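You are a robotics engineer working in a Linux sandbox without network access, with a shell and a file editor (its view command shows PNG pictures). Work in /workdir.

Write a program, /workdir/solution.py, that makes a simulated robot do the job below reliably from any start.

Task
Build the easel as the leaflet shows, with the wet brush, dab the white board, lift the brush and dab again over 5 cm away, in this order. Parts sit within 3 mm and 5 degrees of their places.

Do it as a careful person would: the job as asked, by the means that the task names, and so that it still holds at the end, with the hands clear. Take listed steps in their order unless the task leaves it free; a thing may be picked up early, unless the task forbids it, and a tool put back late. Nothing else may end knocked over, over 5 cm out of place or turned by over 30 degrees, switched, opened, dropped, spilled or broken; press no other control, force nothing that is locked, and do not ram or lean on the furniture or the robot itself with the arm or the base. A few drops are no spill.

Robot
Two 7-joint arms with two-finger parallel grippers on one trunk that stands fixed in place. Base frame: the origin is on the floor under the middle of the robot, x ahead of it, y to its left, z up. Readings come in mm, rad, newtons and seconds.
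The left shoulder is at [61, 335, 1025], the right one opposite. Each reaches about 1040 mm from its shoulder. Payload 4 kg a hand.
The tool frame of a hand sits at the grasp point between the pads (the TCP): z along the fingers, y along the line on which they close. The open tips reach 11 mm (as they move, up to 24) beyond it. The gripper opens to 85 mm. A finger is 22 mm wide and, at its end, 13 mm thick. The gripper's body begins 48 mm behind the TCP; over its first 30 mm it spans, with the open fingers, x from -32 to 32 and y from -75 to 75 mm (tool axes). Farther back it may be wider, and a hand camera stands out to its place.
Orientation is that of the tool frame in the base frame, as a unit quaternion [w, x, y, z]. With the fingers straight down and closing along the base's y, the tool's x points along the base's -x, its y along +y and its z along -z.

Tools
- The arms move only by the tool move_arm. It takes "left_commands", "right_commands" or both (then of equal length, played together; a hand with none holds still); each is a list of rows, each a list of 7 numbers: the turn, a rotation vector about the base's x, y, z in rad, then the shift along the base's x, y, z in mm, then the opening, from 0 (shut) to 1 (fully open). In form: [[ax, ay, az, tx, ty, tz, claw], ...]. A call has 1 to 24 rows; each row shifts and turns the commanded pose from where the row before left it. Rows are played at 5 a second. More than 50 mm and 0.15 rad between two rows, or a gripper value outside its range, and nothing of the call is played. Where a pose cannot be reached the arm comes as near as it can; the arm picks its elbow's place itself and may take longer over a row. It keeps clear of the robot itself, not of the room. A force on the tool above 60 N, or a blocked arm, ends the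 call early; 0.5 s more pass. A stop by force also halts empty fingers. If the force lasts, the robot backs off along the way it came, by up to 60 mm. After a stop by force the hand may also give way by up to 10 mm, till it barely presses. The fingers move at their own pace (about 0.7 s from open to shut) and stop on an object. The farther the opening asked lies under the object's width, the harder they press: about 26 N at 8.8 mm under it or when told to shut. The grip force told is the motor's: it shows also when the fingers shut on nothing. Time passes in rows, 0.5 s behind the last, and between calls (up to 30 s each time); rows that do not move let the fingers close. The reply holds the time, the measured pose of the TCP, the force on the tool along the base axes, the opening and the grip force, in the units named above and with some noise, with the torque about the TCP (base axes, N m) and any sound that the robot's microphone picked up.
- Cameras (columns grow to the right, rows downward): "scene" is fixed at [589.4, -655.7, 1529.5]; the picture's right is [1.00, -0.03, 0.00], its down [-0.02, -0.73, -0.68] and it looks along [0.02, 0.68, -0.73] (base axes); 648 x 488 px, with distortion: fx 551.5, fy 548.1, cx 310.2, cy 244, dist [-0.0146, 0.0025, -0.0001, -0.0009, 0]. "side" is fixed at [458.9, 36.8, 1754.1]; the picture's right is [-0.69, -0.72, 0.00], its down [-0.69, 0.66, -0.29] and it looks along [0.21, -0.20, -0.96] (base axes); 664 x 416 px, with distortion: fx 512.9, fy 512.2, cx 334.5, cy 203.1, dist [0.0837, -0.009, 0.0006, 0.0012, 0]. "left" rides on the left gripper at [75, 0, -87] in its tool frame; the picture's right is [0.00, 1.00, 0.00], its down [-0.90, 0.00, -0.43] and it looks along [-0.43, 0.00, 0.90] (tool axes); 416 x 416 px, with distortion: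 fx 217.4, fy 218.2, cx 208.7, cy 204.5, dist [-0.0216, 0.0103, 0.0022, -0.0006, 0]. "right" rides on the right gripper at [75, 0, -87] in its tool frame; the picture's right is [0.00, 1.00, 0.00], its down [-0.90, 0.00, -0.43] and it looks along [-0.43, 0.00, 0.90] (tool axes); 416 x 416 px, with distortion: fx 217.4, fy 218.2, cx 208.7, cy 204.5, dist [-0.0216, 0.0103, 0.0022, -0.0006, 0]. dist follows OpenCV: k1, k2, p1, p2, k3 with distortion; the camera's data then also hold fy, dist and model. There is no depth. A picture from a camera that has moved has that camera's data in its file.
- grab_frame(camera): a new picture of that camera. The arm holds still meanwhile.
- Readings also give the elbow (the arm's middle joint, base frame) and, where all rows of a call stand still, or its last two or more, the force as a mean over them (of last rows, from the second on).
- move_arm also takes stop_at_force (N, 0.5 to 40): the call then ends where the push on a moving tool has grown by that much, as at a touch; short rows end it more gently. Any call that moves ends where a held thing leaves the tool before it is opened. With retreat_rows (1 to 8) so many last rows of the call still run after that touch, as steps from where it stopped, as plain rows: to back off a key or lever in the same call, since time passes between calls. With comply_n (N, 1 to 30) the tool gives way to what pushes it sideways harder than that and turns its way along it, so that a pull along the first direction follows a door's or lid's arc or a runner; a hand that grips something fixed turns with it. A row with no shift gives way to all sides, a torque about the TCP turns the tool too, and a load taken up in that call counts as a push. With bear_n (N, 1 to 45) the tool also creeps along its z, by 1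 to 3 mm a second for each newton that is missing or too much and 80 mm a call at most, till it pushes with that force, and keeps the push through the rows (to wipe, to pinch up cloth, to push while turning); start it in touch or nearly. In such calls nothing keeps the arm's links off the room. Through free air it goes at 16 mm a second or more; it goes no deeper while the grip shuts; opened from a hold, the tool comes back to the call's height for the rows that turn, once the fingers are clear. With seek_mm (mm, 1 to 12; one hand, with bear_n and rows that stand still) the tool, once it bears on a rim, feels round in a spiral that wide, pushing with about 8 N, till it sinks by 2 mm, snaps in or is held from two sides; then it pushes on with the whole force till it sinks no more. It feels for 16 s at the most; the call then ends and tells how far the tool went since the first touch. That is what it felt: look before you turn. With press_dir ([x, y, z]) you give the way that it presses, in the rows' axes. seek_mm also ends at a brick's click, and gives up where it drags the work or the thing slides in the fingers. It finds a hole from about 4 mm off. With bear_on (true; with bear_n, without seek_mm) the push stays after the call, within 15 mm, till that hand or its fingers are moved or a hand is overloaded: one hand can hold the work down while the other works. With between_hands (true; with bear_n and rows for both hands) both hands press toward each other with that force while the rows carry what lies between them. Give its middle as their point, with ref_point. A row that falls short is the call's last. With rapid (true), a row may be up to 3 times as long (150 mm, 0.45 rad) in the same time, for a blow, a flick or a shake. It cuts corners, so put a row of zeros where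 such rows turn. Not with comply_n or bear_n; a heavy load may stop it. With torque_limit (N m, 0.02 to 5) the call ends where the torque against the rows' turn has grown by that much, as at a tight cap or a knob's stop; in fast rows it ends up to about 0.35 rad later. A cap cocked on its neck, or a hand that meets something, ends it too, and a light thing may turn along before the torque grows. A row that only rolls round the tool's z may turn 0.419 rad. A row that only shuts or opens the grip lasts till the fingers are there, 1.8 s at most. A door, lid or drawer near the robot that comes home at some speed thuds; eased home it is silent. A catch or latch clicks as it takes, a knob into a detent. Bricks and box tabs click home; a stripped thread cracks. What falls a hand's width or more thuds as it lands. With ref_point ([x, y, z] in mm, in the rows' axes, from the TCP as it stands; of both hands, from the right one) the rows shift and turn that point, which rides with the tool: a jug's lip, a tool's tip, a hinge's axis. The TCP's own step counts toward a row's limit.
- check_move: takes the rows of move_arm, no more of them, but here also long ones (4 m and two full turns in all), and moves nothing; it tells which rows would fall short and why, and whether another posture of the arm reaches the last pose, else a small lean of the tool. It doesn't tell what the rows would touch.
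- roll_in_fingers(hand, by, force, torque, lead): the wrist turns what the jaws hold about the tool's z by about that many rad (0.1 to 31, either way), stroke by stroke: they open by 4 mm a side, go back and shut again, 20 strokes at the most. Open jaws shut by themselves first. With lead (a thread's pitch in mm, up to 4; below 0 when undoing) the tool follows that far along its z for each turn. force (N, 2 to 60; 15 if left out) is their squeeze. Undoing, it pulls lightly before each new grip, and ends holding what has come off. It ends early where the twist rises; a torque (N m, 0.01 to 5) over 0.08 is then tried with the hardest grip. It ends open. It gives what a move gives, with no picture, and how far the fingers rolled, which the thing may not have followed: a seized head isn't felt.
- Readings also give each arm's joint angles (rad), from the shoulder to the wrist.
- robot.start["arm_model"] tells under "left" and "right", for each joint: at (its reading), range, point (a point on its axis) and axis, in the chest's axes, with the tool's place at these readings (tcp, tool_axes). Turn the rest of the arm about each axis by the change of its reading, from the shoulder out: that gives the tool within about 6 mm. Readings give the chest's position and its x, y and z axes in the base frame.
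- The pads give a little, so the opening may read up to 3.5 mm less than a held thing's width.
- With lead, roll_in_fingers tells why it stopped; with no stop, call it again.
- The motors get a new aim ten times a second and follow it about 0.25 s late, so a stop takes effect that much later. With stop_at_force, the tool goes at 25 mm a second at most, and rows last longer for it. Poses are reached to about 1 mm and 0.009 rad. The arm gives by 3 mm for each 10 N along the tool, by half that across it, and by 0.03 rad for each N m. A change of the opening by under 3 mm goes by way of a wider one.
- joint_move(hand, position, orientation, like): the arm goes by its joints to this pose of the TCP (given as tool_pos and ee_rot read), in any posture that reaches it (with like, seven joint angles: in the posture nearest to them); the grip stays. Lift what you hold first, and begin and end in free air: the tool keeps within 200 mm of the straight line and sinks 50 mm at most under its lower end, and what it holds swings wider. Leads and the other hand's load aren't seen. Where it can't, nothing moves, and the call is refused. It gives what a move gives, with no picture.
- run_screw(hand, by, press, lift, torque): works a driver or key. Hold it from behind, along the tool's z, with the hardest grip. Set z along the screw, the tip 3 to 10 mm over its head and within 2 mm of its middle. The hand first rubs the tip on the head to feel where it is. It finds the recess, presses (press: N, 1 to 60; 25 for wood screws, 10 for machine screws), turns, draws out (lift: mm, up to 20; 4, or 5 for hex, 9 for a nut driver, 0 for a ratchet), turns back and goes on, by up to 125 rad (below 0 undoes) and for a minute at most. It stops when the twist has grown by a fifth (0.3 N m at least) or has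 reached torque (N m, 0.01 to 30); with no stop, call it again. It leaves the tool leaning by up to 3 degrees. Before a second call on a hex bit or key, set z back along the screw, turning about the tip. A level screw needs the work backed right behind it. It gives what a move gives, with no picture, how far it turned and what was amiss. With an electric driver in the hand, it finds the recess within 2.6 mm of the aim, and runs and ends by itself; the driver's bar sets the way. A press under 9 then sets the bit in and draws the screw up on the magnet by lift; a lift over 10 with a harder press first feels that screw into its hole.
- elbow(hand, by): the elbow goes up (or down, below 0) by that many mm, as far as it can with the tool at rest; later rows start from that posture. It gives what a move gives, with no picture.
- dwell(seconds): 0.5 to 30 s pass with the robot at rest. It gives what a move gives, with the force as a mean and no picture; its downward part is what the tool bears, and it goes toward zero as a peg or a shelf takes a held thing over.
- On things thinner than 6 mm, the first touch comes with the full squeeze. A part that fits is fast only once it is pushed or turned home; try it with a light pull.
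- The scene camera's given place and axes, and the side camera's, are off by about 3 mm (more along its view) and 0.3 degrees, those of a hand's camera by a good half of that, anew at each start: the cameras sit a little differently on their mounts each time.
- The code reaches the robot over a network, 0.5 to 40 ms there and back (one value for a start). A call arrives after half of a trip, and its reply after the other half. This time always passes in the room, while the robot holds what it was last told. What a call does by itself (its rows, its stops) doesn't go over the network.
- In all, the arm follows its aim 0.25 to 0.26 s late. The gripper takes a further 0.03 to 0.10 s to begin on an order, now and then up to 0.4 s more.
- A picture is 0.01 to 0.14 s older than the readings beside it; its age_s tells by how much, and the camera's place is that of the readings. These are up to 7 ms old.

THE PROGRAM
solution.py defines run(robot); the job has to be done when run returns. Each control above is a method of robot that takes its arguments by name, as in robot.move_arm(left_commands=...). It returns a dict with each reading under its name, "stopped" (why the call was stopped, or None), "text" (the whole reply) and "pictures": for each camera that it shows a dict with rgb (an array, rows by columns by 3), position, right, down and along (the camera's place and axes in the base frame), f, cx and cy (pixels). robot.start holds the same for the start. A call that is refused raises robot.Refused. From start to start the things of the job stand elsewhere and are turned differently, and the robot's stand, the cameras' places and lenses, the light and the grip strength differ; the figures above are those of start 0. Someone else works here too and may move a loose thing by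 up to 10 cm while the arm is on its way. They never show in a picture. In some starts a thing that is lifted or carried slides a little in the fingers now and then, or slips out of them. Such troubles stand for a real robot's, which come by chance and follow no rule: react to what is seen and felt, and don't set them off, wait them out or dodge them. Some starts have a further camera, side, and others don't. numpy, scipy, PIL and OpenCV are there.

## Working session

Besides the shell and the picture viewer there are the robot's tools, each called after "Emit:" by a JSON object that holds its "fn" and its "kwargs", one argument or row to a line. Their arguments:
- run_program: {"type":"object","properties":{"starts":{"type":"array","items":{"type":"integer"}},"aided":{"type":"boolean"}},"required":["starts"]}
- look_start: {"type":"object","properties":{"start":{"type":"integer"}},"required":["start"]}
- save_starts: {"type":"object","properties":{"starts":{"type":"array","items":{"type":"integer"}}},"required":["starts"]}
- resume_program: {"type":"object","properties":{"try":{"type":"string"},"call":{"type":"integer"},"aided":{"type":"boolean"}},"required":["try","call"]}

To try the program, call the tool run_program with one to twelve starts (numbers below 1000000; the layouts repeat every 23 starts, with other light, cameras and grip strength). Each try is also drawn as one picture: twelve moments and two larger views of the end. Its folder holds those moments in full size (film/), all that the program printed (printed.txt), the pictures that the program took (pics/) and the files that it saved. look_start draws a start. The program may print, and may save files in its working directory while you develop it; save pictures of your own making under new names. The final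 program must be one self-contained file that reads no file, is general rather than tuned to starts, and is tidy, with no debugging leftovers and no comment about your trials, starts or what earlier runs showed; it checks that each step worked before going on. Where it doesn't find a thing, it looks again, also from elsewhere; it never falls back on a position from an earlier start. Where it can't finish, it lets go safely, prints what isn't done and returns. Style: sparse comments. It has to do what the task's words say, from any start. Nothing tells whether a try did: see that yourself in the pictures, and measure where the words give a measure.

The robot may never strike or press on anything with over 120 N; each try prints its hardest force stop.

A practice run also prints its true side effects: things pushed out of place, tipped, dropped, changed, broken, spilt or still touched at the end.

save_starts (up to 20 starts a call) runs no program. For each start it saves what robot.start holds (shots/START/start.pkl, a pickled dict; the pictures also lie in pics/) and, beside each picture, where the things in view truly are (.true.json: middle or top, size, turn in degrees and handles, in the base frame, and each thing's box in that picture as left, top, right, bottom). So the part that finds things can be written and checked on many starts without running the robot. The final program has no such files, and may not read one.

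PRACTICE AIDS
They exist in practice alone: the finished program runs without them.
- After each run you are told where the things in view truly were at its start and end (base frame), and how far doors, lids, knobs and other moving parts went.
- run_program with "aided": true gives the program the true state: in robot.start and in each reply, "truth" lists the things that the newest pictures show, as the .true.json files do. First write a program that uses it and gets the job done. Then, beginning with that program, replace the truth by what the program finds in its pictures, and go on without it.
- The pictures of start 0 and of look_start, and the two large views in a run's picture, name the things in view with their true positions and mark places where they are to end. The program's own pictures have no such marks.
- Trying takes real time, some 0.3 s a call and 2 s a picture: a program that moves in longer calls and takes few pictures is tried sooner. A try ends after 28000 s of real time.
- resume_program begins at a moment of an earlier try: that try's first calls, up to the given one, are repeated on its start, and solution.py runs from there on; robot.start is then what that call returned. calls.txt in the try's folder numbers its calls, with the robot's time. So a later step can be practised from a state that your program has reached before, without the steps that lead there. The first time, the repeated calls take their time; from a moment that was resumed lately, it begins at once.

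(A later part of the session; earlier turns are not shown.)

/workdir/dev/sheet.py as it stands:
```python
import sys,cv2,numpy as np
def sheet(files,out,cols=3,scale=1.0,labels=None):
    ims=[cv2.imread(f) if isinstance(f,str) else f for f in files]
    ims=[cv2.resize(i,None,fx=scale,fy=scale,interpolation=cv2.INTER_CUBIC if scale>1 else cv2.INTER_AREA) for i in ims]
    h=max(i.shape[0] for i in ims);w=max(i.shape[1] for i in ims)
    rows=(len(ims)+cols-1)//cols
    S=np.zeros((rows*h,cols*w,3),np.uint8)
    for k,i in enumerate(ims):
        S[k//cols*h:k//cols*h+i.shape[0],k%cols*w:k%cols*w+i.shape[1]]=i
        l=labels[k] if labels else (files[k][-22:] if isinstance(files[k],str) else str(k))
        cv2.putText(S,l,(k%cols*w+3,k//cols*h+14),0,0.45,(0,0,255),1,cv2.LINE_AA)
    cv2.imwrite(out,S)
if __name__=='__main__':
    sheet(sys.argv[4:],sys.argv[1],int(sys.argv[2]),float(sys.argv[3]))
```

```bash
cd /workdir && cat src/h_hands.py; cat dev/fake.py dev/plan.py dev/all.sh dev/harness.py dev/mk.sh dev/sub.py
```

```text
    # ------------------------------------------------------------ handling

    def group_of(self, thing):
        return next(group for group in self.groups if thing in group)

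    def passable(self, arm, q, stops, **state):
        """The posture after straight moves through the stops, or None if they cannot be made."""
        for start, stop in zip(stops, stops[1:]):
            postures = None if q is None else arm.chain.follow(q, line(start, stop, 10))
            if postures is None or arm.clearance(postures, low=True, **state).min() < 1:
                return None
            q = postures[-1]
        return q

    def reach_for(self, options, thing, lift):
        """Bring an open hand before the thing, for the easiest hold that serves here and at its place.

        The options are, for each arm, a list of holds.
        """
        def check(i, q):
            hold, pick, put, here = holds[i], picks[i], puts[i], thing.T
            q = self.passable(arm, q, [pick @ BACK, pick], width=hold.width)
            q = self.passable(arm, q, [pick, shift(Z * lift) @ pick], width=5, ignore=self.group_of(thing)[:1] + [thing])
            if q is None or hold.place is None:
                return q is not None
            thing.T = put @ hold.grip
            ends = [self.passable(arm, q_put[i], [put, put @ BACK], width=16),
                    self.passable(arm, q_put[i], [put, shift(thing.T[:3, 2] * 40) @ put], width=5, ignore=[thing])]
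            thing.T = here
            return all(end is not None for end in ends)

        plans = []
        for arm, holds in options.items():
            picks = np.array([thing.T @ turn(Z * hold.twist) @ inv(hold.grip) for hold in holds])
            puts = np.array([pick if hold.place is None else self.foot.T @ hold.place @ inv(hold.grip)
                             for hold, pick in zip(holds, picks)])
            q_put, strain = arm.chain.solve(puts)
            costs = [hold.cost for hold in holds] + strain + arm.chain.solve(picks)[1]
            plans += [(cost, arm, holds, picks, puts, q_put, np.where(costs < cost + 1, costs, np.inf))
                      for cost in costs.min() + np.array([0, 1.5, 6]) if np.isfinite(cost)]
        for _, arm, holds, picks, puts, q_put, costs in sorted(plans, key=lambda plan: plan[0]):
            arm.opening = max(hold.width for hold in holds)
            try:
                i = arm.travel(picks @ BACK, costs, margin=8, check=check)
            except NoWay:
                continue
            print("   hold", thing.name, arm.side, i, round(costs[i], 1), holds[i].twist / DEG, arm.q)
            return arm, holds[i]
        raise Trouble(f"the {thing.name} is out of reach")

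    def settle_in_slot(self, thing, views):
        """Fit a part that may lean either way in its slot."""
        start, best = thing.T, (-1, None)
        for lean in (0, -0.08, 0.08):
            thing.T = start @ turn(Y * lean, Z * 6)
            best = max(best, (fit([[thing]], views, IN_SLOT, reaches=(4, 3, 2)), thing.T), key=lambda pair: pair[0])
            if best[0] > 0.8:
                break
        thing.T = best[1]
        print("   slot", thing.name, round(best[0], 2), xyz(inv(start) @ thing.T))
        return best[0]

    def take(self, thing, options, lift, thickness, inspect):
        """Pick the thing out of its holder; returns the arm and the hold."""
        group = self.group_of(thing)
        for _ in range(5):
            views = inspect()
            if not self.stayed(group, views):
                continue
            arm, hold = self.reach_for(options(), thing, lift)
            if arm.opening != hold.width:
                arm.set_opening(hold.width)
            views.append(self.world.look(arm.side))
            if not self.stayed(group, views[-1:]):
                continue
            fit([[thing]], views, FREE / 4, reaches=(3, 2, 2))
            goal = thing.T @ turn(Z * hold.twist) @ inv(hold.grip)
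            arm.move(goal @ BACK @ shift(Z * 15))
            blocked = arm.move(goal, stop_at_force=5)
            print("   approach", blocked, xyz(inv(goal) @ arm.T), arm.force)
            if not blocked:
                arm.set_opening(0)
                print("   width", arm.width, arm.force)
                if abs(arm.width - thickness) < 2.5:
                    carry(group, thing.T @ turn(Z * hold.twist) @ inv(thing.T) @ group[0].T)
                    group.remove(thing)
                    arm.take_up(thing, hold.grip)
                    blocked = arm.move(shift(Z * lift) @ arm.aim, stop_at_force=15)
                    print("   lifted", blocked, arm.width, arm.force)
                    if blocked:
                        raise Trouble(f"the {thing.name} is stuck")
                    return arm, hold
                arm.set_opening(hold.width)
            arm.move(goal @ BACK)
        raise Trouble(f"the {thing.name} could not be picked up")

    def check_load(self, arm, views):
        """Measure how the thing sits in the fingers."""
        thing = arm.load
        if arm.width < 1.5:
            raise Trouble(f"the {thing.name} slipped out of the fingers")
        start, best = thing.T, (-1, None)
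        for sink, spin in itertools.product((0, 8, 16), (0, -0.12, 0.12)):
            thing.move(shift(-Z * sink) @ turn(arm.T[:3, 1] * spin, arm.T[:3, 3]) @ start)
            best = max(best, (fit([[thing]], views, IN_HAND, reaches=(6, 4, 3, 2, 2)), thing.T), key=lambda pair: pair[0])
            if best[0] > 0.6:
                break
        thing.move(best[1])
        print("   load", thing.name, round(best[0], 2), xyz(inv(start) @ thing.T), np.array(thing.matches).ravel().round())

    def seat(self, arm, group, place, watch, depth, hover, force, lead=0.0):
        """Lower the held thing into its place on the first of the group, where it sinks in by that depth."""
        thing, base = arm.load, group[0]

        def tool_at(x, y, height):
            return base.T @ shift(x, y, 0) @ place @ shift(Z * height) @ inv(thing.grip)

        def bring():
            stops = [tool_at(*hover), tool_at(0, 0, depth + 6), tool_at(0, 0, 0)]
            arm.travel(stops[:1], margin=8, check=lambda i, q: arm.chain.follow(q, stops[1:]) is not None)

        bring()
        views = watch()
        for x, y in [(0, 0)] * 3 + [(1.4, 0), (-1.4, 0), (0, 1.4), (0, -1.4), (0, 0)]:
            views = [*(views or [self.world.look(arm.other.side)]), self.world.look(arm.side)]
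            if not self.stayed(group, views):
                self.park(arm.other)
                bring()
                views = watch()
                continue
            self.check_load(arm, views)
            views = None
            arm.play(line(arm.aim, tool_at(x, y + lead, depth + 10)) + [tool_at(x, y + lead, depth + 5)])
            print("   above", xyz(inv(base.T @ place) @ thing.T))
            stopped = arm.move(tool_at(x, y, -3), step=2, stop_at_force=force)
            height = apply(inv(base.T @ place), thing.T[:3, 3])[2]
            print("   down", bool(stopped), xyz(inv(base.T @ place) @ thing.T), arm.force)
            if height < depth / 2:
                break
            arm.move(tool_at(*hover))
        else:
            raise Trouble(f"the {thing.name} does not go into its place")
        if force > 8:
            stopped = arm.move(shift(-thing.T[:3, 2] * 8) @ arm.aim, step=1, stop_at_force=14)
            print("   home", bool(stopped), xyz(inv(base.T @ place) @ thing.T), arm.force)
        self.let_go(arm, 26 if thing is self.brush else 16)
        thing.T = base.T @ place
        group.append(thing)

    def let_go(self, arm, width):
        arm.load.holder = arm.load.grip = None
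        arm.load = None
        arm.set_opening(width)
        arm.move(arm.aim @ BACK)

    # ------------------------------------------------------------ building

    def azimuth(self, thing):
        """The direction of a thing's own y, in degrees."""
        return wrap(yaw_of(thing.T) + np.pi / 2) / DEG

    def face_foot(self):
        """Slide the foot round between both hands till its front faces the robot."""
        world = self.world
        for _ in range(12):
            self.glance()
            path = foot_path(world, self.foot)
            if len(path) == 1:
                return
            for steps, presses in strokes(world, self.foot, path)[:40:3]:
                try:
                    self.slide(path[:steps + 1], presses)
                    break
                except NoWay:
                    continue
            else:
                break
            self.stayed(self.easel, self.inspect(self.foot, (0, 0, 0), 300, 65) + world.overview())
            print("   foot", steps, len(path) - 1, xyz(self.foot.T), xyz(inv(path[steps]) @ self.foot.T))
        raise Trouble("the foot could not be turned to face the robot")

    def slide(self, path, presses):
        foot, arms = self.foot, self.world.arms
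        for arm, press in zip(arms, presses):
            arm.opening = 0
            arm.travel([shift(Z * 40) @ foot.T @ press], margin=6, check=lambda i, q: arm.chain.follow(q, path @ press) is not None)
        if self.stayed(self.easel, [self.world.look(arm.side) for arm in arms]):
            if not any(arm.move(foot.T @ press, step=5, stop_at_force=8) for arm, press in zip(arms, presses)):
                self.squeeze([path[0]] * 6)
                places = [path[0]] + [T for A, B in zip(path, path[1:]) for T in line(A, B, 6, 0.05)]
                for i in range(0, len(places) - 1, 24):
                    if not self.squeeze(places[i:i + 25]):
                        break
                for arm in arms:
                    arm.move(shift(6 * unit((arm.T - arm.other.T)[:3, 3])) @ arm.T)
            for arm in arms:
                arm.move(shift(Z * 40) @ arm.T)
        for arm in arms:
            arm.opening = 85
            self.park(arm)

    def squeeze(self, places):
        """Carry the foot through the poses, pressed between the hands; says whether that went through."""
        foot, right, places = self.foot, self.right, np.array(places)
        rows, before = np.c_[gap(places[:-1], places[1:]), np.zeros(len(places) - 1)].tolist(), right.T
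        reply = right.call("move_arm", left_commands=rows, right_commands=rows, between_hands=True, bear_n=18,
                           ref_point=(foot.at(0, 0, 29) - right.T[:3, 3]).tolist())
        self.left.aim = self.left.T
        print("   squeeze", reply["stopped"], self.left.force, right.force)
        if np.any(rows):
            moved = right.T @ inv(before) @ foot.T
            foot.T = flat(*moved[:2, 3], self.world.table, yaw_of(moved))
        return not reply["stopped"] and distance(foot.T, places[-1])[0] < 15

    def inspect_tray(self):
        self.left.opening = 85
        return [self.look_from(self.left, self.tray.at(-15, 0, 70), 250, self.azimuth(self.tray) - 40, 55)]

    def fit_cheek(self, cheek, place):
        self.glance()
        arm, hold = self.take(cheek, lambda: {self.left: cheek_holds(place)}, 30, 5, self.inspect_tray)
        watch = lambda: [self.look_from(arm.other, cheek.at(0, 0, 30), 220, self.azimuth(self.foot) + 85, 35)]
        self.seat(arm, self.easel, place, watch, TENON, (0, 0, 32), 9)
        self.verify(cheek, place, [self.world.look(a.side) for a in self.world.arms])
        self.park(arm.other)

    def fit_bar(self):
        self.glance()
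        arm, hold = self.take(self.bar, lambda: {self.left: bar_holds()}, 30, 5, self.inspect_tray)
        watch = lambda: [self.look_from(arm.other, self.bar.at(0, 0, 0), 230, self.azimuth(self.foot) + 25, 35)]
        self.seat(arm, self.easel, hold.place, watch, 20, (0, 16, 58), 9)
        self.verify(self.bar, hold.place, [self.world.look(a.side) for a in self.world.arms])
        self.park(arm.other)
        self.park(arm)

    def inspect(self, thing, target, reach, dip):
        """A picture from the arm on the thing's side."""
        arm = self.left if thing.T[1, 3] > 0 else self.right
        toward = thing.T[:3, 3] - arm.chain.shoulder
        view = self.look_from(arm, thing.at(target), reach, np.arctan2(toward[1], toward[0]) / DEG, dip)
        self.park(arm)
        return [view]

    def fit_board(self):
        board = self.board

        def options():
            if board.T[1, 1] < 0:
                board.T = board.T @ turn(Z * np.pi)
            return {self.left: board_holds(1), self.right: board_holds(-1)}

        self.glance()
        arm, hold = self.take(board, options, 60, 4, lambda: self.inspect(board, (0, 0, 90), 320, 45))
        aside = 35 * np.sign(arm.chain.shoulder[1])
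        watch = lambda: [self.look_from(arm.other, board.at(0, 0, 80), 290, self.azimuth(self.foot) + aside, 35)]
        self.seat(arm, self.easel, hold.place, watch, 21, (0, -14, 40), 4, lead=-1.5)
        self.verify(board, hold.place, [self.world.look(a.side) for a in self.world.arms])
        self.park(arm.other)
        self.park(arm)

    def take_brush(self):
        self.glance()
        options = lambda: {arm: brush_holds() for arm in self.world.arms}
        self.take(self.brush, options, 35, 11, lambda: self.inspect(self.brush, (0, 0, 0), 260, 65))

    def dab(self, across):
        arm, brush, foot = self.brush.holder, self.brush, self.foot
        angles = lattice((0, 15, -15, 30, -30), (10, 25, -5))

        def tool_at(off, i):
            return foot.T @ dab_pose(across, off, *angles[i]) @ inv(brush.grip)

        goals = [tool_at(25, i) for i in range(len(angles))]
        i = arm.travel(goals, np.abs(angles - (0, 10)).sum(1) / 30, margin=8,
                       check=lambda i, q: arm.chain.follow(q, [tool_at(-5, i)]) is not None)
        aside = 45 * np.sign(arm.chain.shoulder[1])
        views = [self.look_from(arm.other, brush.at(0, 70, 0), 260, self.azimuth(foot) + aside, 30), self.world.look(arm.side)]
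        self.stayed(self.easel, views)
        self.check_load(arm, views)
        arm.move(tool_at(5, i))
        stopped = arm.move(tool_at(-3, i), step=0.6, stop_at_force=1.5)
        print("   dab", stopped, apply(inv(self.board.T), brush.at(0, TIP, 0)), arm.force)
        arm.move(tool_at(25, i))
        views = [self.world.look(a.side) for a in self.world.arms]

    def return_brush(self):
        arm = self.brush.holder
        self.park(arm.other)
        self.seat(arm, self.group_of(self.rest), BRUSH_PLACE, lambda: self.world.overview(), 8, (0, 0, 35), 3)
        self.park(arm)

    def verify(self, thing, place, views):
        self.stayed(self.easel, views)
        share = fit([[thing]], views, FREE / 2, reaches=(4, 3, 2, 2))
        print("   verify", thing.name, round(share, 2), xyz(inv(self.foot.T @ place) @ thing.T))
        thing.T = self.foot.T @ place
# kinematic stand-in for the robot: planning checks without pictures
exec(open('/workdir/dev/off.py').read())
import geo,traceback
class Fake:
    Refused=ValueError
    def __init__(s,start):
        s.start=start;s.n=0;s.rows=0;s.thick=0
        s.ch={k:Chain(start,k) for k in('left','right')};s.q={k:np.array(start[k+'_joint angles']) for k in s.ch};s.w={k:85. for k in s.ch}
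    def reply(s):
        s.n+=1;r={'stopped':None}
        for k,c in s.ch.items():
            T=c.forward(s.q[k])[0];r.update({k+'_tool_pos':T[:3,3],k+'_ee_rot':np.roll(Rotation.from_matrix(T[:3,:3]).as_quat(),1),k+'_joint angles':s.q[k],k+'_force':np.zeros(3),k+'_gripper_width':s.w[k]})
        return r
    def move_arm(s,ref_point=None,**k):
        ref=None if ref_point is None else s.ch['right'].forward(s.q['right'])[0][:3,3]+ref_point
        for a,c in s.ch.items():
            T=c.forward(s.q[a])[0];p=ref
            for row in k.get(a+'_commands',[]):
                row=np.array(row);s.rows+=1
                assert np.linalg.norm(row[:3])<=.15 and np.linalg.norm(row[3:6])<=50 and 0<=row[6]<=1,row
                T=shift(row[3:6])@turn(row[:3],T[:3,3] if p is None else p)@T
                if p is not None: p=p+row[3:6]
                for _ in range(4): s.q[a]=c.step(s.q[a],T)[0]
                s.w[a]=max(row[6]*85,s.thick)
        return s.reply()
    def dwell(s,**k): return s.reply()
    def elbow(s,hand,by):
        c=s.ch[hand];T=c.forward(s.q[hand])[0];qq=c.solve([T])[0][0];q=s.q[hand]
        for _ in range(30): q=c.step(q,T,.2*(qq-q))[0]
        for _ in range(3): q=c.step(q,T)[0]
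        s.q[hand]=q;return s.reply()
def fake_job(s):
    st=pickle.load(open(f'/workdir/shots/{s}/start.pkl','rb'));rb=Fake(st);job=Job(rb);w=job.world;G,T=layout(s)
    for a,b in zip(sum(job.groups,[]),sum(G,[])): a.T=b.T
    w.things=sum(job.groups,[])
    cells=w.cells();H=np.zeros(w.size[:2])
    vs=[View(st['pictures'][c],w.cameras[c],w) for c in w.fixed];w.align(vs);w.map_clutter(vs)
    far=cells[:,:,0,0]>900;H[far]=w.heights[far]
    for n,L in T.items():
        if n in('easel foot','easel cheek','cross bar','white board','wet brush','brush rest','easel parts holder','white board holder','leaflet'): continue
        for t in L:
            l=apply(inv(P(t,0)),cells[:,:,0]);m=(np.abs(l[...,0])<t['size'][0]/2+6)&(np.abs(l[...,1])<t['size'][1]/2+6);H[m]=np.maximum(H[m],t['foot_top_z'][1]-740+8)
    w.heights=H;w.room=distance_transform_edt(cells[...,2]-w.table>H[...,None])*CELL-CELL/2
    w.look=lambda n:None
    for n in('stayed','glance','verify','check_load','settle_in_slot'): setattr(job,n,lambda *a,**k:True)
    take=job.take
    def take2(thing,*a,**k):
        rb.thick={BOARD:4,BRUSH:11}.get(thing.shape,5);return take(thing,*a,**k)
    job.take=take2
    return job
_fit=fit
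def fit(groups,views,*a,**k):
    return _fit(groups,views,*a,**k) if views and views[0] is not None else 1.0
_print=print
def quiet(keep=('hold',)):
    globals()['print']=lambda *a,**k:_print(*a,**k) if not(isinstance(a[0],str) and a[0].startswith('   ')) or any(x in a[0] for x in keep) else None
def whole(job,after=lambda n:None):
    for n,f in(('foot',job.face_foot),('c0',lambda:job.fit_cheek(job.cheeks[0],CHEEK_PLACES[0])),('c1',lambda:job.fit_cheek(job.cheeks[1],CHEEK_PLACES[1])),('bar',job.fit_bar),('board',job.fit_board),('brush',job.take_brush),('d0',lambda:job.dab(-35)),('d1',lambda:job.dab(35)),('back',job.return_brush)):
        f();after(n)
def culprit(a,q):
    c,r=a.balls(q);w=a.world;d=w.clearance(c,(a.load,))-r;k=d.argmin()
    who=min(w.things,key=lambda t:1e9 if t.holder else t.shape.clearance(apply(inv(t.T),c[k])))
    return f'{a.clearance(q):.0f} (room {d[k]:.0f} ball {k}/{len(d)} tool {apply(inv(a.chain.forward(q)[0]),c[k]).round()} near {who.name} {apply(inv(who.T),c[k]).round()})'
def why(e):
    tb=e.__traceback__;fr=None
    while tb:
        if tb.tb_frame.f_code.co_name=='travel': fr=tb.tb_frame
        tb=tb.tb_next
    if not fr: return
    L=fr.f_locals;a=L['self'];i=np.argmin(L['total']);q=L['q'][i];goal=L['goals'][i]
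    _print('  here',culprit(a,a.q),a.q,'\n  goal',culprit(a,q),q,'strain',L['total'][i].round(1),'tried',L['tried'],'check',L['check'] and L['check'](i,q))
    if not np.isfinite(L['total'][i]): return
    margin=L['margin'];ends=np.array([a.q,q]);places,room=a.chain.forward(ends)[0][:,:3,3],a.clearance(ends)
    def free(q):
        away=np.linalg.norm(a.chain.forward(q)[0][...,None,:3,3]-places,axis=-1)
        return a.clearance(q)>=np.minimum(margin+4,(room-2+.1*away).min(-1))
    _print('  ways',[np.bincount([len(x[0]) for x in a.ways_out(T,qq,free)],minlength=13)[[3,7,12]] for T,qq in((a.T,a.q),(goal,q))],end=' ')
    for p in itertools.islice(a.routes(goal,q,free),10):
        Q=a.chain.follow(a.q,p);_print('F' if Q is None else f'{a.clearance(Q).min():.0f}/{a.clearance(np.linspace(np.vstack([a.q,Q[:-1]]),Q,5)).min():.0f}',end=' ')
    _print()
exec(open('/workdir/dev/fake.py').read());quiet(())
for s in map(int,sys.argv[1:]):
    job=fake_job(s);w=job.world;t0=time.time();out=[]
    try:
        for a in w.arms: job.park(a)
        whole(job,lambda n:out.append(f'{n}:{time.time()-t0:.0f}'))
    except Trouble as e: out.append(f'FAIL {e} '+'>'.join(f.name for f in traceback.extract_tb(e.__traceback__)[2:]));why(e)
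    print(s,*out,w.robot.n,w.robot.rows,flush=True)
export OMP_NUM_THREADS=1 OPENBLAS_NUM_THREADS=1; f=$1; shift; A=("$@"); [ ${#A[@]} = 0 ] && A=($(seq 0 22)); h=$(( (${#A[@]}+1)/2 ))
(python $f ${A[@]:0:$h} > /tmp/o1 2>&1 & sleep 1; python $f ${A[@]:$h} > /tmp/o2 2>&1; wait); cat /tmp/o1 /tmp/o2

import pickle as _pk, time as _time, os as _os, glob as _glob, traceback as _tb
np.set_printoptions(precision=2,suppress=True,linewidth=200)
World.debug=[]
class Spy:
    def __init__(s,r): s.r=r;s.start=r.start;s.Refused=r.Refused;s.log=[('start',{},r.start)];s.n=0;s.t=0
    def __getattr__(s,n):
        if n.startswith('__'): raise AttributeError(n)
        def f(**k):
            s.n+=1;r=getattr(s.r,n)(**k);s.log.append((n,k,r));s.t=r.get('t',s.t);return r
        return f
def xyz(T): return np.r_[T[:3,3],yaw_of(T)/DEG,rotvec(turn(-Z*yaw_of(T))[:3,:3]@T[:3,:3])[:2]/DEG]
_spy=None
_KINDS=dict(FOOT=FOOT,CHEEK=CHEEK,BAR=BAR,BOARD=BOARD,TRAY=TRAY,BLOCK=BLOCK,BRUSH=BRUSH,REST=REST)
class _P(_pk.Pickler):
    def persistent_id(s,o):
        if o is _spy: return 'robot'
        if isinstance(o,type) and globals().get(o.__name__) is o and o.__module__==Job.__module__: return 'c:'+o.__name__
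        for k,v in _KINDS.items():
            if o is v: return 'c:'+k
    def reducer_override(s,o):
        if type(o).__module__==Job.__module__ and not isinstance(o,type) and hasattr(o,'__dict__') and not callable(o): return object.__new__,(type(o),),o.__dict__
        return NotImplemented
class _U(_pk.Unpickler):
    def persistent_load(s,p): return _spy if p=='robot' else globals()[p[2:]]
def dump(o,name):
    with open(name+'.pkl','wb') as f: _P(f).dump(o)
def undump(f): return _U(open(f,'rb')).load()
def mark(job,name):
    dump(job,'state_'+name);print(f'== {name} call {_spy.n} t {_spy.t:.0f} cpu {_time.process_time():.0f}',World.debug[:] or '');World.debug.clear()
def tr(name):
    for e in _spy.log[::-1]:
        t=[(t['centre'],t['yaw'],t['tilt']) for t in e[2].get('truth',[]) if t['name']==name]
        if t: return t
_look=World.look
_views=[]
def _keep(s,name):
    v=_look(s,name);v.name=name;v.i=_spy.n;v.raw=_spy.log[-1][2]['pictures'][name]['rgb'];return v
World.look=_keep
def run(robot):
    global _spy
    _spy=Spy(robot)
    try:
        if STATE:
            job=undump(_glob.glob('/workdir/runs/'+STATE)[0]);_spy.n=CALL
            if 'left_tool_pos' in robot.start:
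                for a in job.world.arms: a.read(robot.start);a.aim=getattr(a,'aim',a.T)
        else: job=Job(_spy)
        go(job)
    except Exception: _tb.print_exc(file=__import__('sys').stdout)
    finally:
        _pk.dump(_spy.log,open('log.pkl','wb'));mark(job,'end')
#!/bin/bash
# mk.sh script [state call]
cd /workdir; (cat src/*.py dev/harness.py $1; echo "STATE,CALL='$2',${3:-0}") > solution.py; python -m pyflakes solution.py 2>/dev/null | grep -v "imported but unused\|redefinition"; python -m py_compile solution.py
def sub(f,a,b):
    f='/workdir/src/'+f;s=open(f).read(); assert s.count(a)==1,(f,a,s.count(a)); open(f,'w').write(s.replace(a,b))
```

```bash
cd /workdir && cat src/c_sight.py; cat dev/off.py
```

```text
# ---------------------------------------------------------------- sight

def ramp(value, low, high):
    return np.clip((value - low) / (high - low), 0, 1)


def nudge(delta):
    return shift(delta[3:]) @ turn(delta[:3])


def sample(image, pixels):
    grid = pixels.reshape(len(pixels), -1, 2).astype(np.float32)
    values = cv2.remap(image, grid[..., 0], grid[..., 1], cv2.INTER_LINEAR, borderMode=cv2.BORDER_CONSTANT)
    return values.reshape(pixels.shape[:-1] + image.shape[2:])


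class Camera:
    """What is known of a camera's error on its mount: a turn and a shift in its own axes."""

    def __init__(self, degrees, mm):
        self.error = np.zeros(6)
        self.spread = np.repeat([degrees * DEG, mm], 3)
        self.table_colour = np.array([200.0, 183.0, 157.0])


class View:
    """One picture, with the hands as they stood. Colours are relative to the table's."""

    def __init__(self, picture, camera, world):
        axes = np.array([picture[name] for name in ("right", "down", "along")]).T
        self.given = pose(picture["position"], Rotation.from_matrix(axes).as_matrix())
        self.camera, self.world = camera, world
        self.K = np.array([[picture["f"], 0, picture["cx"]], [0, picture.get("fy", picture["f"]), picture["cy"]], [0, 0, 1.0]])
        self.dist = np.array(picture.get("dist", np.zeros(5)), float)
        self.hands = {arm: arm.T for arm in world.arms}
        rgb = np.asarray(picture["rgb"], np.float32)
        h, w = rgb.shape[:2]
        pixels = np.stack(np.meshgrid(np.arange(2, w, 4), np.arange(2, h, 4)), -1)
        rays = self.rays(pixels)
        covered = np.zeros(rays.shape[:2], bool)
        for arm in world.arms:
            centres, radii = arm.body()
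            for centre, radius in zip(centres - self.T[:3, 3], radii):
                if centre @ centre > (radius + 6) ** 2:
                    covered |= rays @ centre > np.sqrt(centre @ centre - radius ** 2)
        self.free = cv2.resize(1 - covered.astype(np.float32), (w, h))
        self.free[[0, 1, -2, -1]] = self.free[:, [0, 1, -2, -1]] = 0
        pixels, rays = pixels[~covered][::7], rays[~covered][::7]
        ground = self.on_level(rays, world.table)
        bare = (np.abs(ground[:, 0] - 740) < 190) & (np.abs(ground[:, 1]) < 500) & (rays[:, 2] < 0)
        bare &= np.isinf(self.depth(rays, world.things))
        if bare.sum() > 25:
            camera.table_colour = np.median(rgb[pixels[bare, 1], pixels[bare, 0]], 0)
        self.rgb = (rgb / camera.table_colour).astype(np.float32)

    @property
    def T(self):
        return self.given @ nudge(self.camera.error)

    def rays(self, pixels):
        plane = cv2.undistortPoints(pixels.reshape(-1, 1, 2).astype(float), self.K, self.dist)[:, 0]
        return unit(np.c_[plane, np.ones(len(plane))] @ self.T[:3, :3].T).reshape(pixels.shape[:-1] + (3,))

    def on_level(self, rays, z):
        return self.T[:3, 3] + rays * ((z - self.T[2, 3]) / np.minimum(rays[..., 2:], -1e-6))

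    def project(self, points):
        p = apply(inv(self.T), points)
        depth = np.maximum(p[..., 2], 1e-3)
        x, y = np.clip(p[..., 0] / depth, -1.3, 1.3), np.clip(p[..., 1] / depth, -1.3, 1.3)
        r = x * x + y * y
        k1, k2, p1, p2, k3 = self.dist
        radial = 1 + r * (k1 + r * (k2 + r * k3))
        bent = [x * radial + 2 * p1 * x * y + p2 * (r + 2 * x * x), y * radial + p1 * (r + 2 * y * y) + 2 * p2 * x * y]
        return np.stack(bent, -1) * self.K[[0, 1], [0, 1]] + self.K[:2, 2]

    def place(self, thing):
        """Where the thing stood when the picture was taken."""
        return self.hands[thing.holder] @ thing.grip if thing.holder in self.hands else thing.T

    def depth(self, rays, things):
        depth = np.full(len(rays), np.inf)
        for thing in things:
            back = inv(self.place(thing))
            origin, local = apply(back, self.T[:3, 3]), rays @ back[:3, :3].T
            toward = thing.shape.centre - origin
            near = toward @ toward - (unit(local) @ toward) ** 2 < thing.shape.radius ** 2
            depth[near] = np.minimum(depth[near], thing.shape.depth(origin, local[near]))
        return depth

    def sees(self, points, things):
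        sight = points - self.T[:3, 3]
        clear = (1 - self.depth(sight, things)) * np.linalg.norm(sight, axis=1) < 2
        return clear & (sample(self.free, self.project(points)) > 0.9)

    def shades(self):
        """How white, dark, brown, blue and table-like each pixel is."""
        r, g, b = np.moveaxis(self.rgb, -1, 0)
        cool = (b - r) / (b + r + 0.05)
        blue = ramp(cool, 0.27, 0.38) * ramp(b - g, 0.25, 0.4)
        white = ramp(cool, 0.04, 0.1) * ramp(g, 0.6, 0.85) * (1 - blue)
        dark = (1 - ramp(r, 0.35, 0.65)) * ramp(cool, -0.06, 0.02) * (1 - blue)
        brown = (1 - ramp(cool, -0.06, -0.02)) * (1 - ramp(g, 0.7, 0.82))
        table = (1 - ramp(np.abs(cool), 0.05, 0.09)) * ramp(g, 0.7, 0.82)
        return np.stack([white, dark, brown, blue, table], -1).astype(np.float32)

    def edges(self, thing, reach):
        """Find the thing's edges near where they are expected.

        Returns the expected points, how far each shifts across its edge in the picture per mm
        that it moves, how many pixels out the edge was found, how sure that is, and how plain it should be.
        """
        T, eye = self.place(thing), self.T[:3, 3]
        edges = thing.shape.edges
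        points = apply(T, edges[:, :3])
        tangent, first, second = (edges[:, i:i + 3] @ T[:3, :3].T for i in (3, 6, 9))
        sight = points - eye
        drawn = ~edges[:, 6:12].any(1)
        across = unit(np.cross(sight, tangent))
        across *= np.where(drawn, 1, np.sign(np.sum(across * (first + second), 1)))[:, None]
        keep = drawn | (np.sum(first * sight, 1) * np.sum(second * sight, 1) < 0)
        keep &= np.linalg.norm(np.cross(unit(sight), tangent), axis=1) > 0.25
        size = np.linalg.norm(sight, axis=1, keepdims=True) / self.K[0, 0]
        if keep.any():
            keep[keep] = self.sees((points + 0.3 * across)[keep], {thing, *self.world.things})
        for pixels in (1.0, 2.5):
            outside = np.isinf(self.depth((sight + across * size * pixels)[keep], [thing]))
            keep[keep] = (outside != drawn[keep]) | drawn.all()
        if not keep.any():
            return np.zeros((0, 3)), np.zeros((0, 3)), np.zeros(0), np.zeros(0), np.zeros(0)
        alike = [other for other in self.world.things if other is not thing and other.shape.white and thing.shape.white]
        faint = np.isfinite(self.depth((sight + across * size * 2)[keep], alike))
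        points, across, tangent = points[keep], across[keep], tangent[keep]
        at = self.project(points)
        along = unit(self.project(points + tangent) - at)
        normal = along[:, ::-1] * (1, -1)
        gain = np.sum((self.project(points + across * 0.1) - at) * normal, 1, keepdims=True) * 10
        normal *= np.sign(gain)
        steps = np.arange(-reach - 1, reach + 1.01, 0.25)
        grid = at[:, None, None] + normal[:, None, None] * steps[:, None, None] + along[:, None, None] * np.arange(-1, 2)[:, None]
        profile = sample(self.rgb, grid).mean(2)
        change = profile[:, :-6] - profile[:, 6:]
        drop = np.where(faint[:, None], np.abs(change[..., 1]) * 1.5, np.sum(change * edges[keep, None, 12:], -1))
        drop *= sample(self.free, grid[:, 3:-3, 1]) > 0.5
        steps = steps[3:-3]
        peak = (drop[:, 1:-1] >= drop[:, :-2]) & (drop[:, 1:-1] > drop[:, 2:])
        score = peak * np.sqrt(np.maximum(drop[:, 1:-1], 0)) * np.exp(-0.5 * (steps[1:-1] / reach) ** 2)
        best, rows = score.argmax(1) + 1, np.arange(len(at))
        height = drop[rows, best] * (score.max(1) > 0)
        share = np.maximum(0, drop - 0.6 * height[:, None]) * (np.abs(steps - steps[best, None]) < 1.3) + 1e-9
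        plain = np.where(faint, 0.3, 1.0)
        return points, across * np.abs(gain), share @ steps / share.sum(1) * (height > 0), ramp(height, 0.04, 0.16) * plain, plain


def fit(groups, views, freedom, cameras=(), reaches=(6, 4, 3, 2, 2)):
    """Move rigid groups of things, and the cameras named, till their edges match the pictures.

    The freedom is how far a group may be off: turns, then shifts, along its first thing's axes.
    Each thing is left with its matches: for each view, how many edge points fit and how many were in sight.
    """
    items = [group[0] for group in groups] + list(cameras)
    spread = np.concatenate([freedom] * len(groups) + [camera.spread for camera in cameras])
    state = np.concatenate([np.zeros(6 * len(groups))] + [camera.error for camera in cameras])
    for reach in reaches:
        H, b = np.diag(spread ** -2.0), -state / spread ** 2
        for group in groups:
            for thing in group:
                thing.matches = []
                for view in views:
                    points, gain, offset, sure, plain = view.edges(thing, reach)
                    J = np.zeros((len(points), len(state)))
                    for item, T, sign in ((group[0], view.place(group[0]), 1), (view.camera, view.T, -1)):
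                        if item in items:
                            k = 6 * items.index(item)
                            J[:, k:k + 6] = sign * np.c_[np.cross(points - T[:3, 3], gain) @ T[:3, :3], gain @ T[:3, :3]]
                    # Glare and blur move all of a thing's edges out or in alike.
                    glare = np.clip(np.median(np.r_[offset[sure > 0.5], 0]), -0.4, 0.9) * (reach < 4)
                    weight = sure * thing.shape.trust / (1 + ((offset - glare) / (0.3 * reach)) ** 2) / (0.5 * reach) ** 2
                    total, pull = weight.sum() + 6, J.T @ weight
                    H += J.T @ (J * weight[:, None]) - np.outer(pull, pull) / total
                    b += J.T @ (offset * weight) - pull * (offset @ weight) / total
                    thing.matches.append((float(np.sum(sure * (np.abs(offset - glare) < 0.5 * reach))), plain.sum()))
        step = np.linalg.solve(H, b).reshape(-1, 6)
        state += step.ravel()
        for group, delta in zip(groups, step):
            carry(group, group[0].T @ nudge(delta))
        for camera, delta in zip(cameras, step[len(groups):]):
            camera.error = camera.error + delta
    return min(match(group) for group in groups)


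def match(group):
    found, expected = sum(np.sum(thing.matches, 0) * np.sqrt(thing.shape.trust) for thing in group)
    return found / max(expected, 20)


def carry(group, T):
    """Put the first of the group at that pose; the others go with it."""
    change = T @ inv(group[0].T)
    for thing in group:
        thing.move(change @ thing.T)
# offline harness: rebuild Views from a run's log.pkl
import sys,pickle,glob,time,os
sys.path.insert(0,'/workdir/dev')
from sheet import sheet
open('/tmp/all.py','w').write(''.join(open(f).read() for f in sorted(glob.glob('/workdir/src/*.py'))));exec(compile(open('/tmp/all.py').read(),'/tmp/all.py','exec'))
np.set_printoptions(precision=2,suppress=True,linewidth=200)
class R0:
    def __init__(s,start): s.start=start
if 'World' not in globals():
  class World:
    def __init__(s,robot):
        s.things=[];s.table=740.
        s.arms=[Arm(robot,k,s) for k in ('left','right')];s.arms[0].other,s.arms[1].other=s.arms[::-1]
        s.cameras={'left':Camera(.2,2),'right':Camera(.2,2),'scene':Camera(.3,3),'side':Camera(.3,3)}
def replay(run):
    run=glob.glob(f'/workdir/runs/{run}*')[0]
    log=pickle.load(open(run+'/log.pkl','rb'));w=World(R0(log[0][2]));V=[];truth={}
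    for i,(n,k,r) in enumerate(log):
        if 'left_tool_pos' in r:
            for a in w.arms: a.read(r)
        for t in r.get('truth',[]): truth[(t['name'],tuple(t['centre']))]=t
        if n in('grab_frame','start'):
            for c,p in r['pictures'].items():
                if n=='start' and c in('left','right'): continue
                v=View(p,w.cameras[c],w);v.name=c;v.i=i;v.raw=p['rgb'];V.append(v)
    T={}
    for (n,c),t in truth.items(): T.setdefault(n,[]).append(t)
    return w,V,T,log
def P(t,z,d=0): return flat(*t['centre'][:2],z,(t['yaw']+d)*DEG)
def xyz(T): return np.r_[T[:3,3],yaw_of(T)/DEG,rotvec(turn(-Z*yaw_of(T))[:3,:3]@T[:3,:3])[:2]/DEG]
def draw(v,things,k=4,pad=12,reach=2,others=None,size=None):
    pts=np.vstack([v.project(apply(v.place(t),t.shape.corners)) for t in things]);h,w=v.raw.shape[:2]
    a=np.clip(pts.min(0)-pad,0,(w-8,h-8)).astype(int);b=np.clip(pts.max(0)+pad,a+8,(w,h)).astype(int)
    if size: k=size/max(b-a)
    im=cv2.resize(v.raw[a[1]:b[1],a[0]:b[0],::-1],None,fx=k,fy=k,interpolation=cv2.INTER_CUBIC)
    for t in things:
        p,g,o,s,pl=v.edges(t,reach);s=s/pl
        if not len(p): continue
        u=v.project(p);n=unit(v.project(p+unit(g)*.1)-u)
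        for ui,ni,oi,si in zip(u,n,o,s):
            q=((ui-a+.5)*k-.5)*16;cv2.circle(im,tuple(int(x) for x in q),20,(0,200,0) if si>.3 and abs(oi)<1 else (0,0,255),-1,cv2.LINE_AA,4)
    return im
def rect(v,T,ax,xr,yr,res,off=0,step=10):
    import geo
    xs=np.arange(xr[0],xr[1],res);ys=np.arange(yr[1],yr[0],-res);E=np.eye(3)
    Pn=xs[None,:,None]*E[ax[0]]+ys[:,None,None]*E[ax[1]]+off*E[3-ax[0]-ax[1]]
    uv=v.project(apply(T,Pn)).astype(np.float32)
    return geo.grid(cv2.remap(v.raw,uv[...,0],uv[...,1],cv2.INTER_CUBIC),xr,yr,res,step)[...,::-1].copy()
import json
def loadview(f,w):
    p=json.load(open(f[:-4]+'.json'));p['rgb']=cv2.imread(f)[...,::-1].copy();n=f[:-4].split('_')[-1]
    arms,w.arms=w.arms,[];v=View(p,w.cameras[n],w);w.arms=arms;v.name=n;v.raw=p['rgb'];return v
def cal(run):
    w,V,T,log=replay(run);foot=Thing('foot',FOOT,P(T['easel foot'][-1],740));H=[v for v in V if v.name in('left','right')]
    fit([[foot]],H,np.array([.001,.001,.1,10,10,3]),[w.cameras['left'],w.cameras['right']]);w.things.append(foot)
    return w,H,T,foot
World.debug=[]
def groups(z=740):
    mk=lambda n,s,x,h:Thing(n,s,shift(x,0,z+h))
    return [[mk('foot',FOOT,0,0)],[mk('tray',TRAY,0,0),mk('c0',CHEEK,-42,6),mk('c1',CHEEK,0,6),mk('bar',BAR,42,9)],[mk('block',BLOCK,0,0),mk('board',BOARD,0,6)],[mk('rest',REST,0,0),mk('brush',BRUSH,0,28)]]
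def hmap(w):
    im=cv2.applyColorMap(np.uint8(np.clip(w.heights*1.3+40*(w.heights>0),0,255)),cv2.COLORMAP_JET);im[w.heights==0]=255;im=cv2.resize(im,None,fx=4,fy=4,interpolation=0)
    for t in w.things:
        p=cv2.convexHull(np.int32(((apply(t.T,t.shape.corners)-w.origin)[:,[1,0]]/CELL+.5)*4));cv2.polylines(im,[p],True,(0,0,0),1)
    e=int(((w.edge-w.origin[0])/CELL+.5)*4);im[e]=0
    return im[::-1,::-1].copy()
def layout(s):
    import geo
    T=geo.truth(s)
    for o in (s+23,):
        if os.path.exists(f'/workdir/shots/{o}'):
            for k,v in geo.truth(o).items(): T.setdefault(k,v)
    G=groups();carry(G[0],P(T['easel foot'][0],740))
    b=T['cross bar'][0] if 'cross bar' in T else None
    c=T['easel cheek'];yaw=c[0]['yaw'];c=max(c,key=lambda t:-t['centre'][1]);
    if len(T['easel cheek'])<2 and b: carry(G[1],P(b,740,-90)@shift(-42,0,0))
    else: carry(G[1],P(c,740)@shift(0,-1,0))
    carry(G[2],P(T['white board'][0],740,90));carry(G[3],P(T["wet brush"][0],740,-90))
    return G,T
def loadjob(f):
    "state pickle -> job (no robot)"
    g=globals()
    if '_U' not in g: exec(open('/workdir/dev/harness.py').read().split('def mark')[0],g)
    return undump(glob.glob('/workdir/runs/'+f)[0])
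def rerun(job,run,lo=0,hi=9999,names=None):
    "views of a run's log, made with the job's world"
    log=pickle.load(open(glob.glob(f'/workdir/runs/{run}*')[0]+'/log.pkl','rb'));w=job.world;V=[]
    for i,(n,k,r) in enumerate(log):
        if i>hi: break
        if 'left_tool_pos' in r:
            for a in w.arms: a.read(r)
        if n=='grab_frame' and i>=lo:
            for c,p in r['pictures'].items():
                if names and c not in names: continue
                v=View(p,w.cameras[c],w);v.name=c;v.i=i;v.raw=p['rgb'];V.append(v)
    return V,log
```

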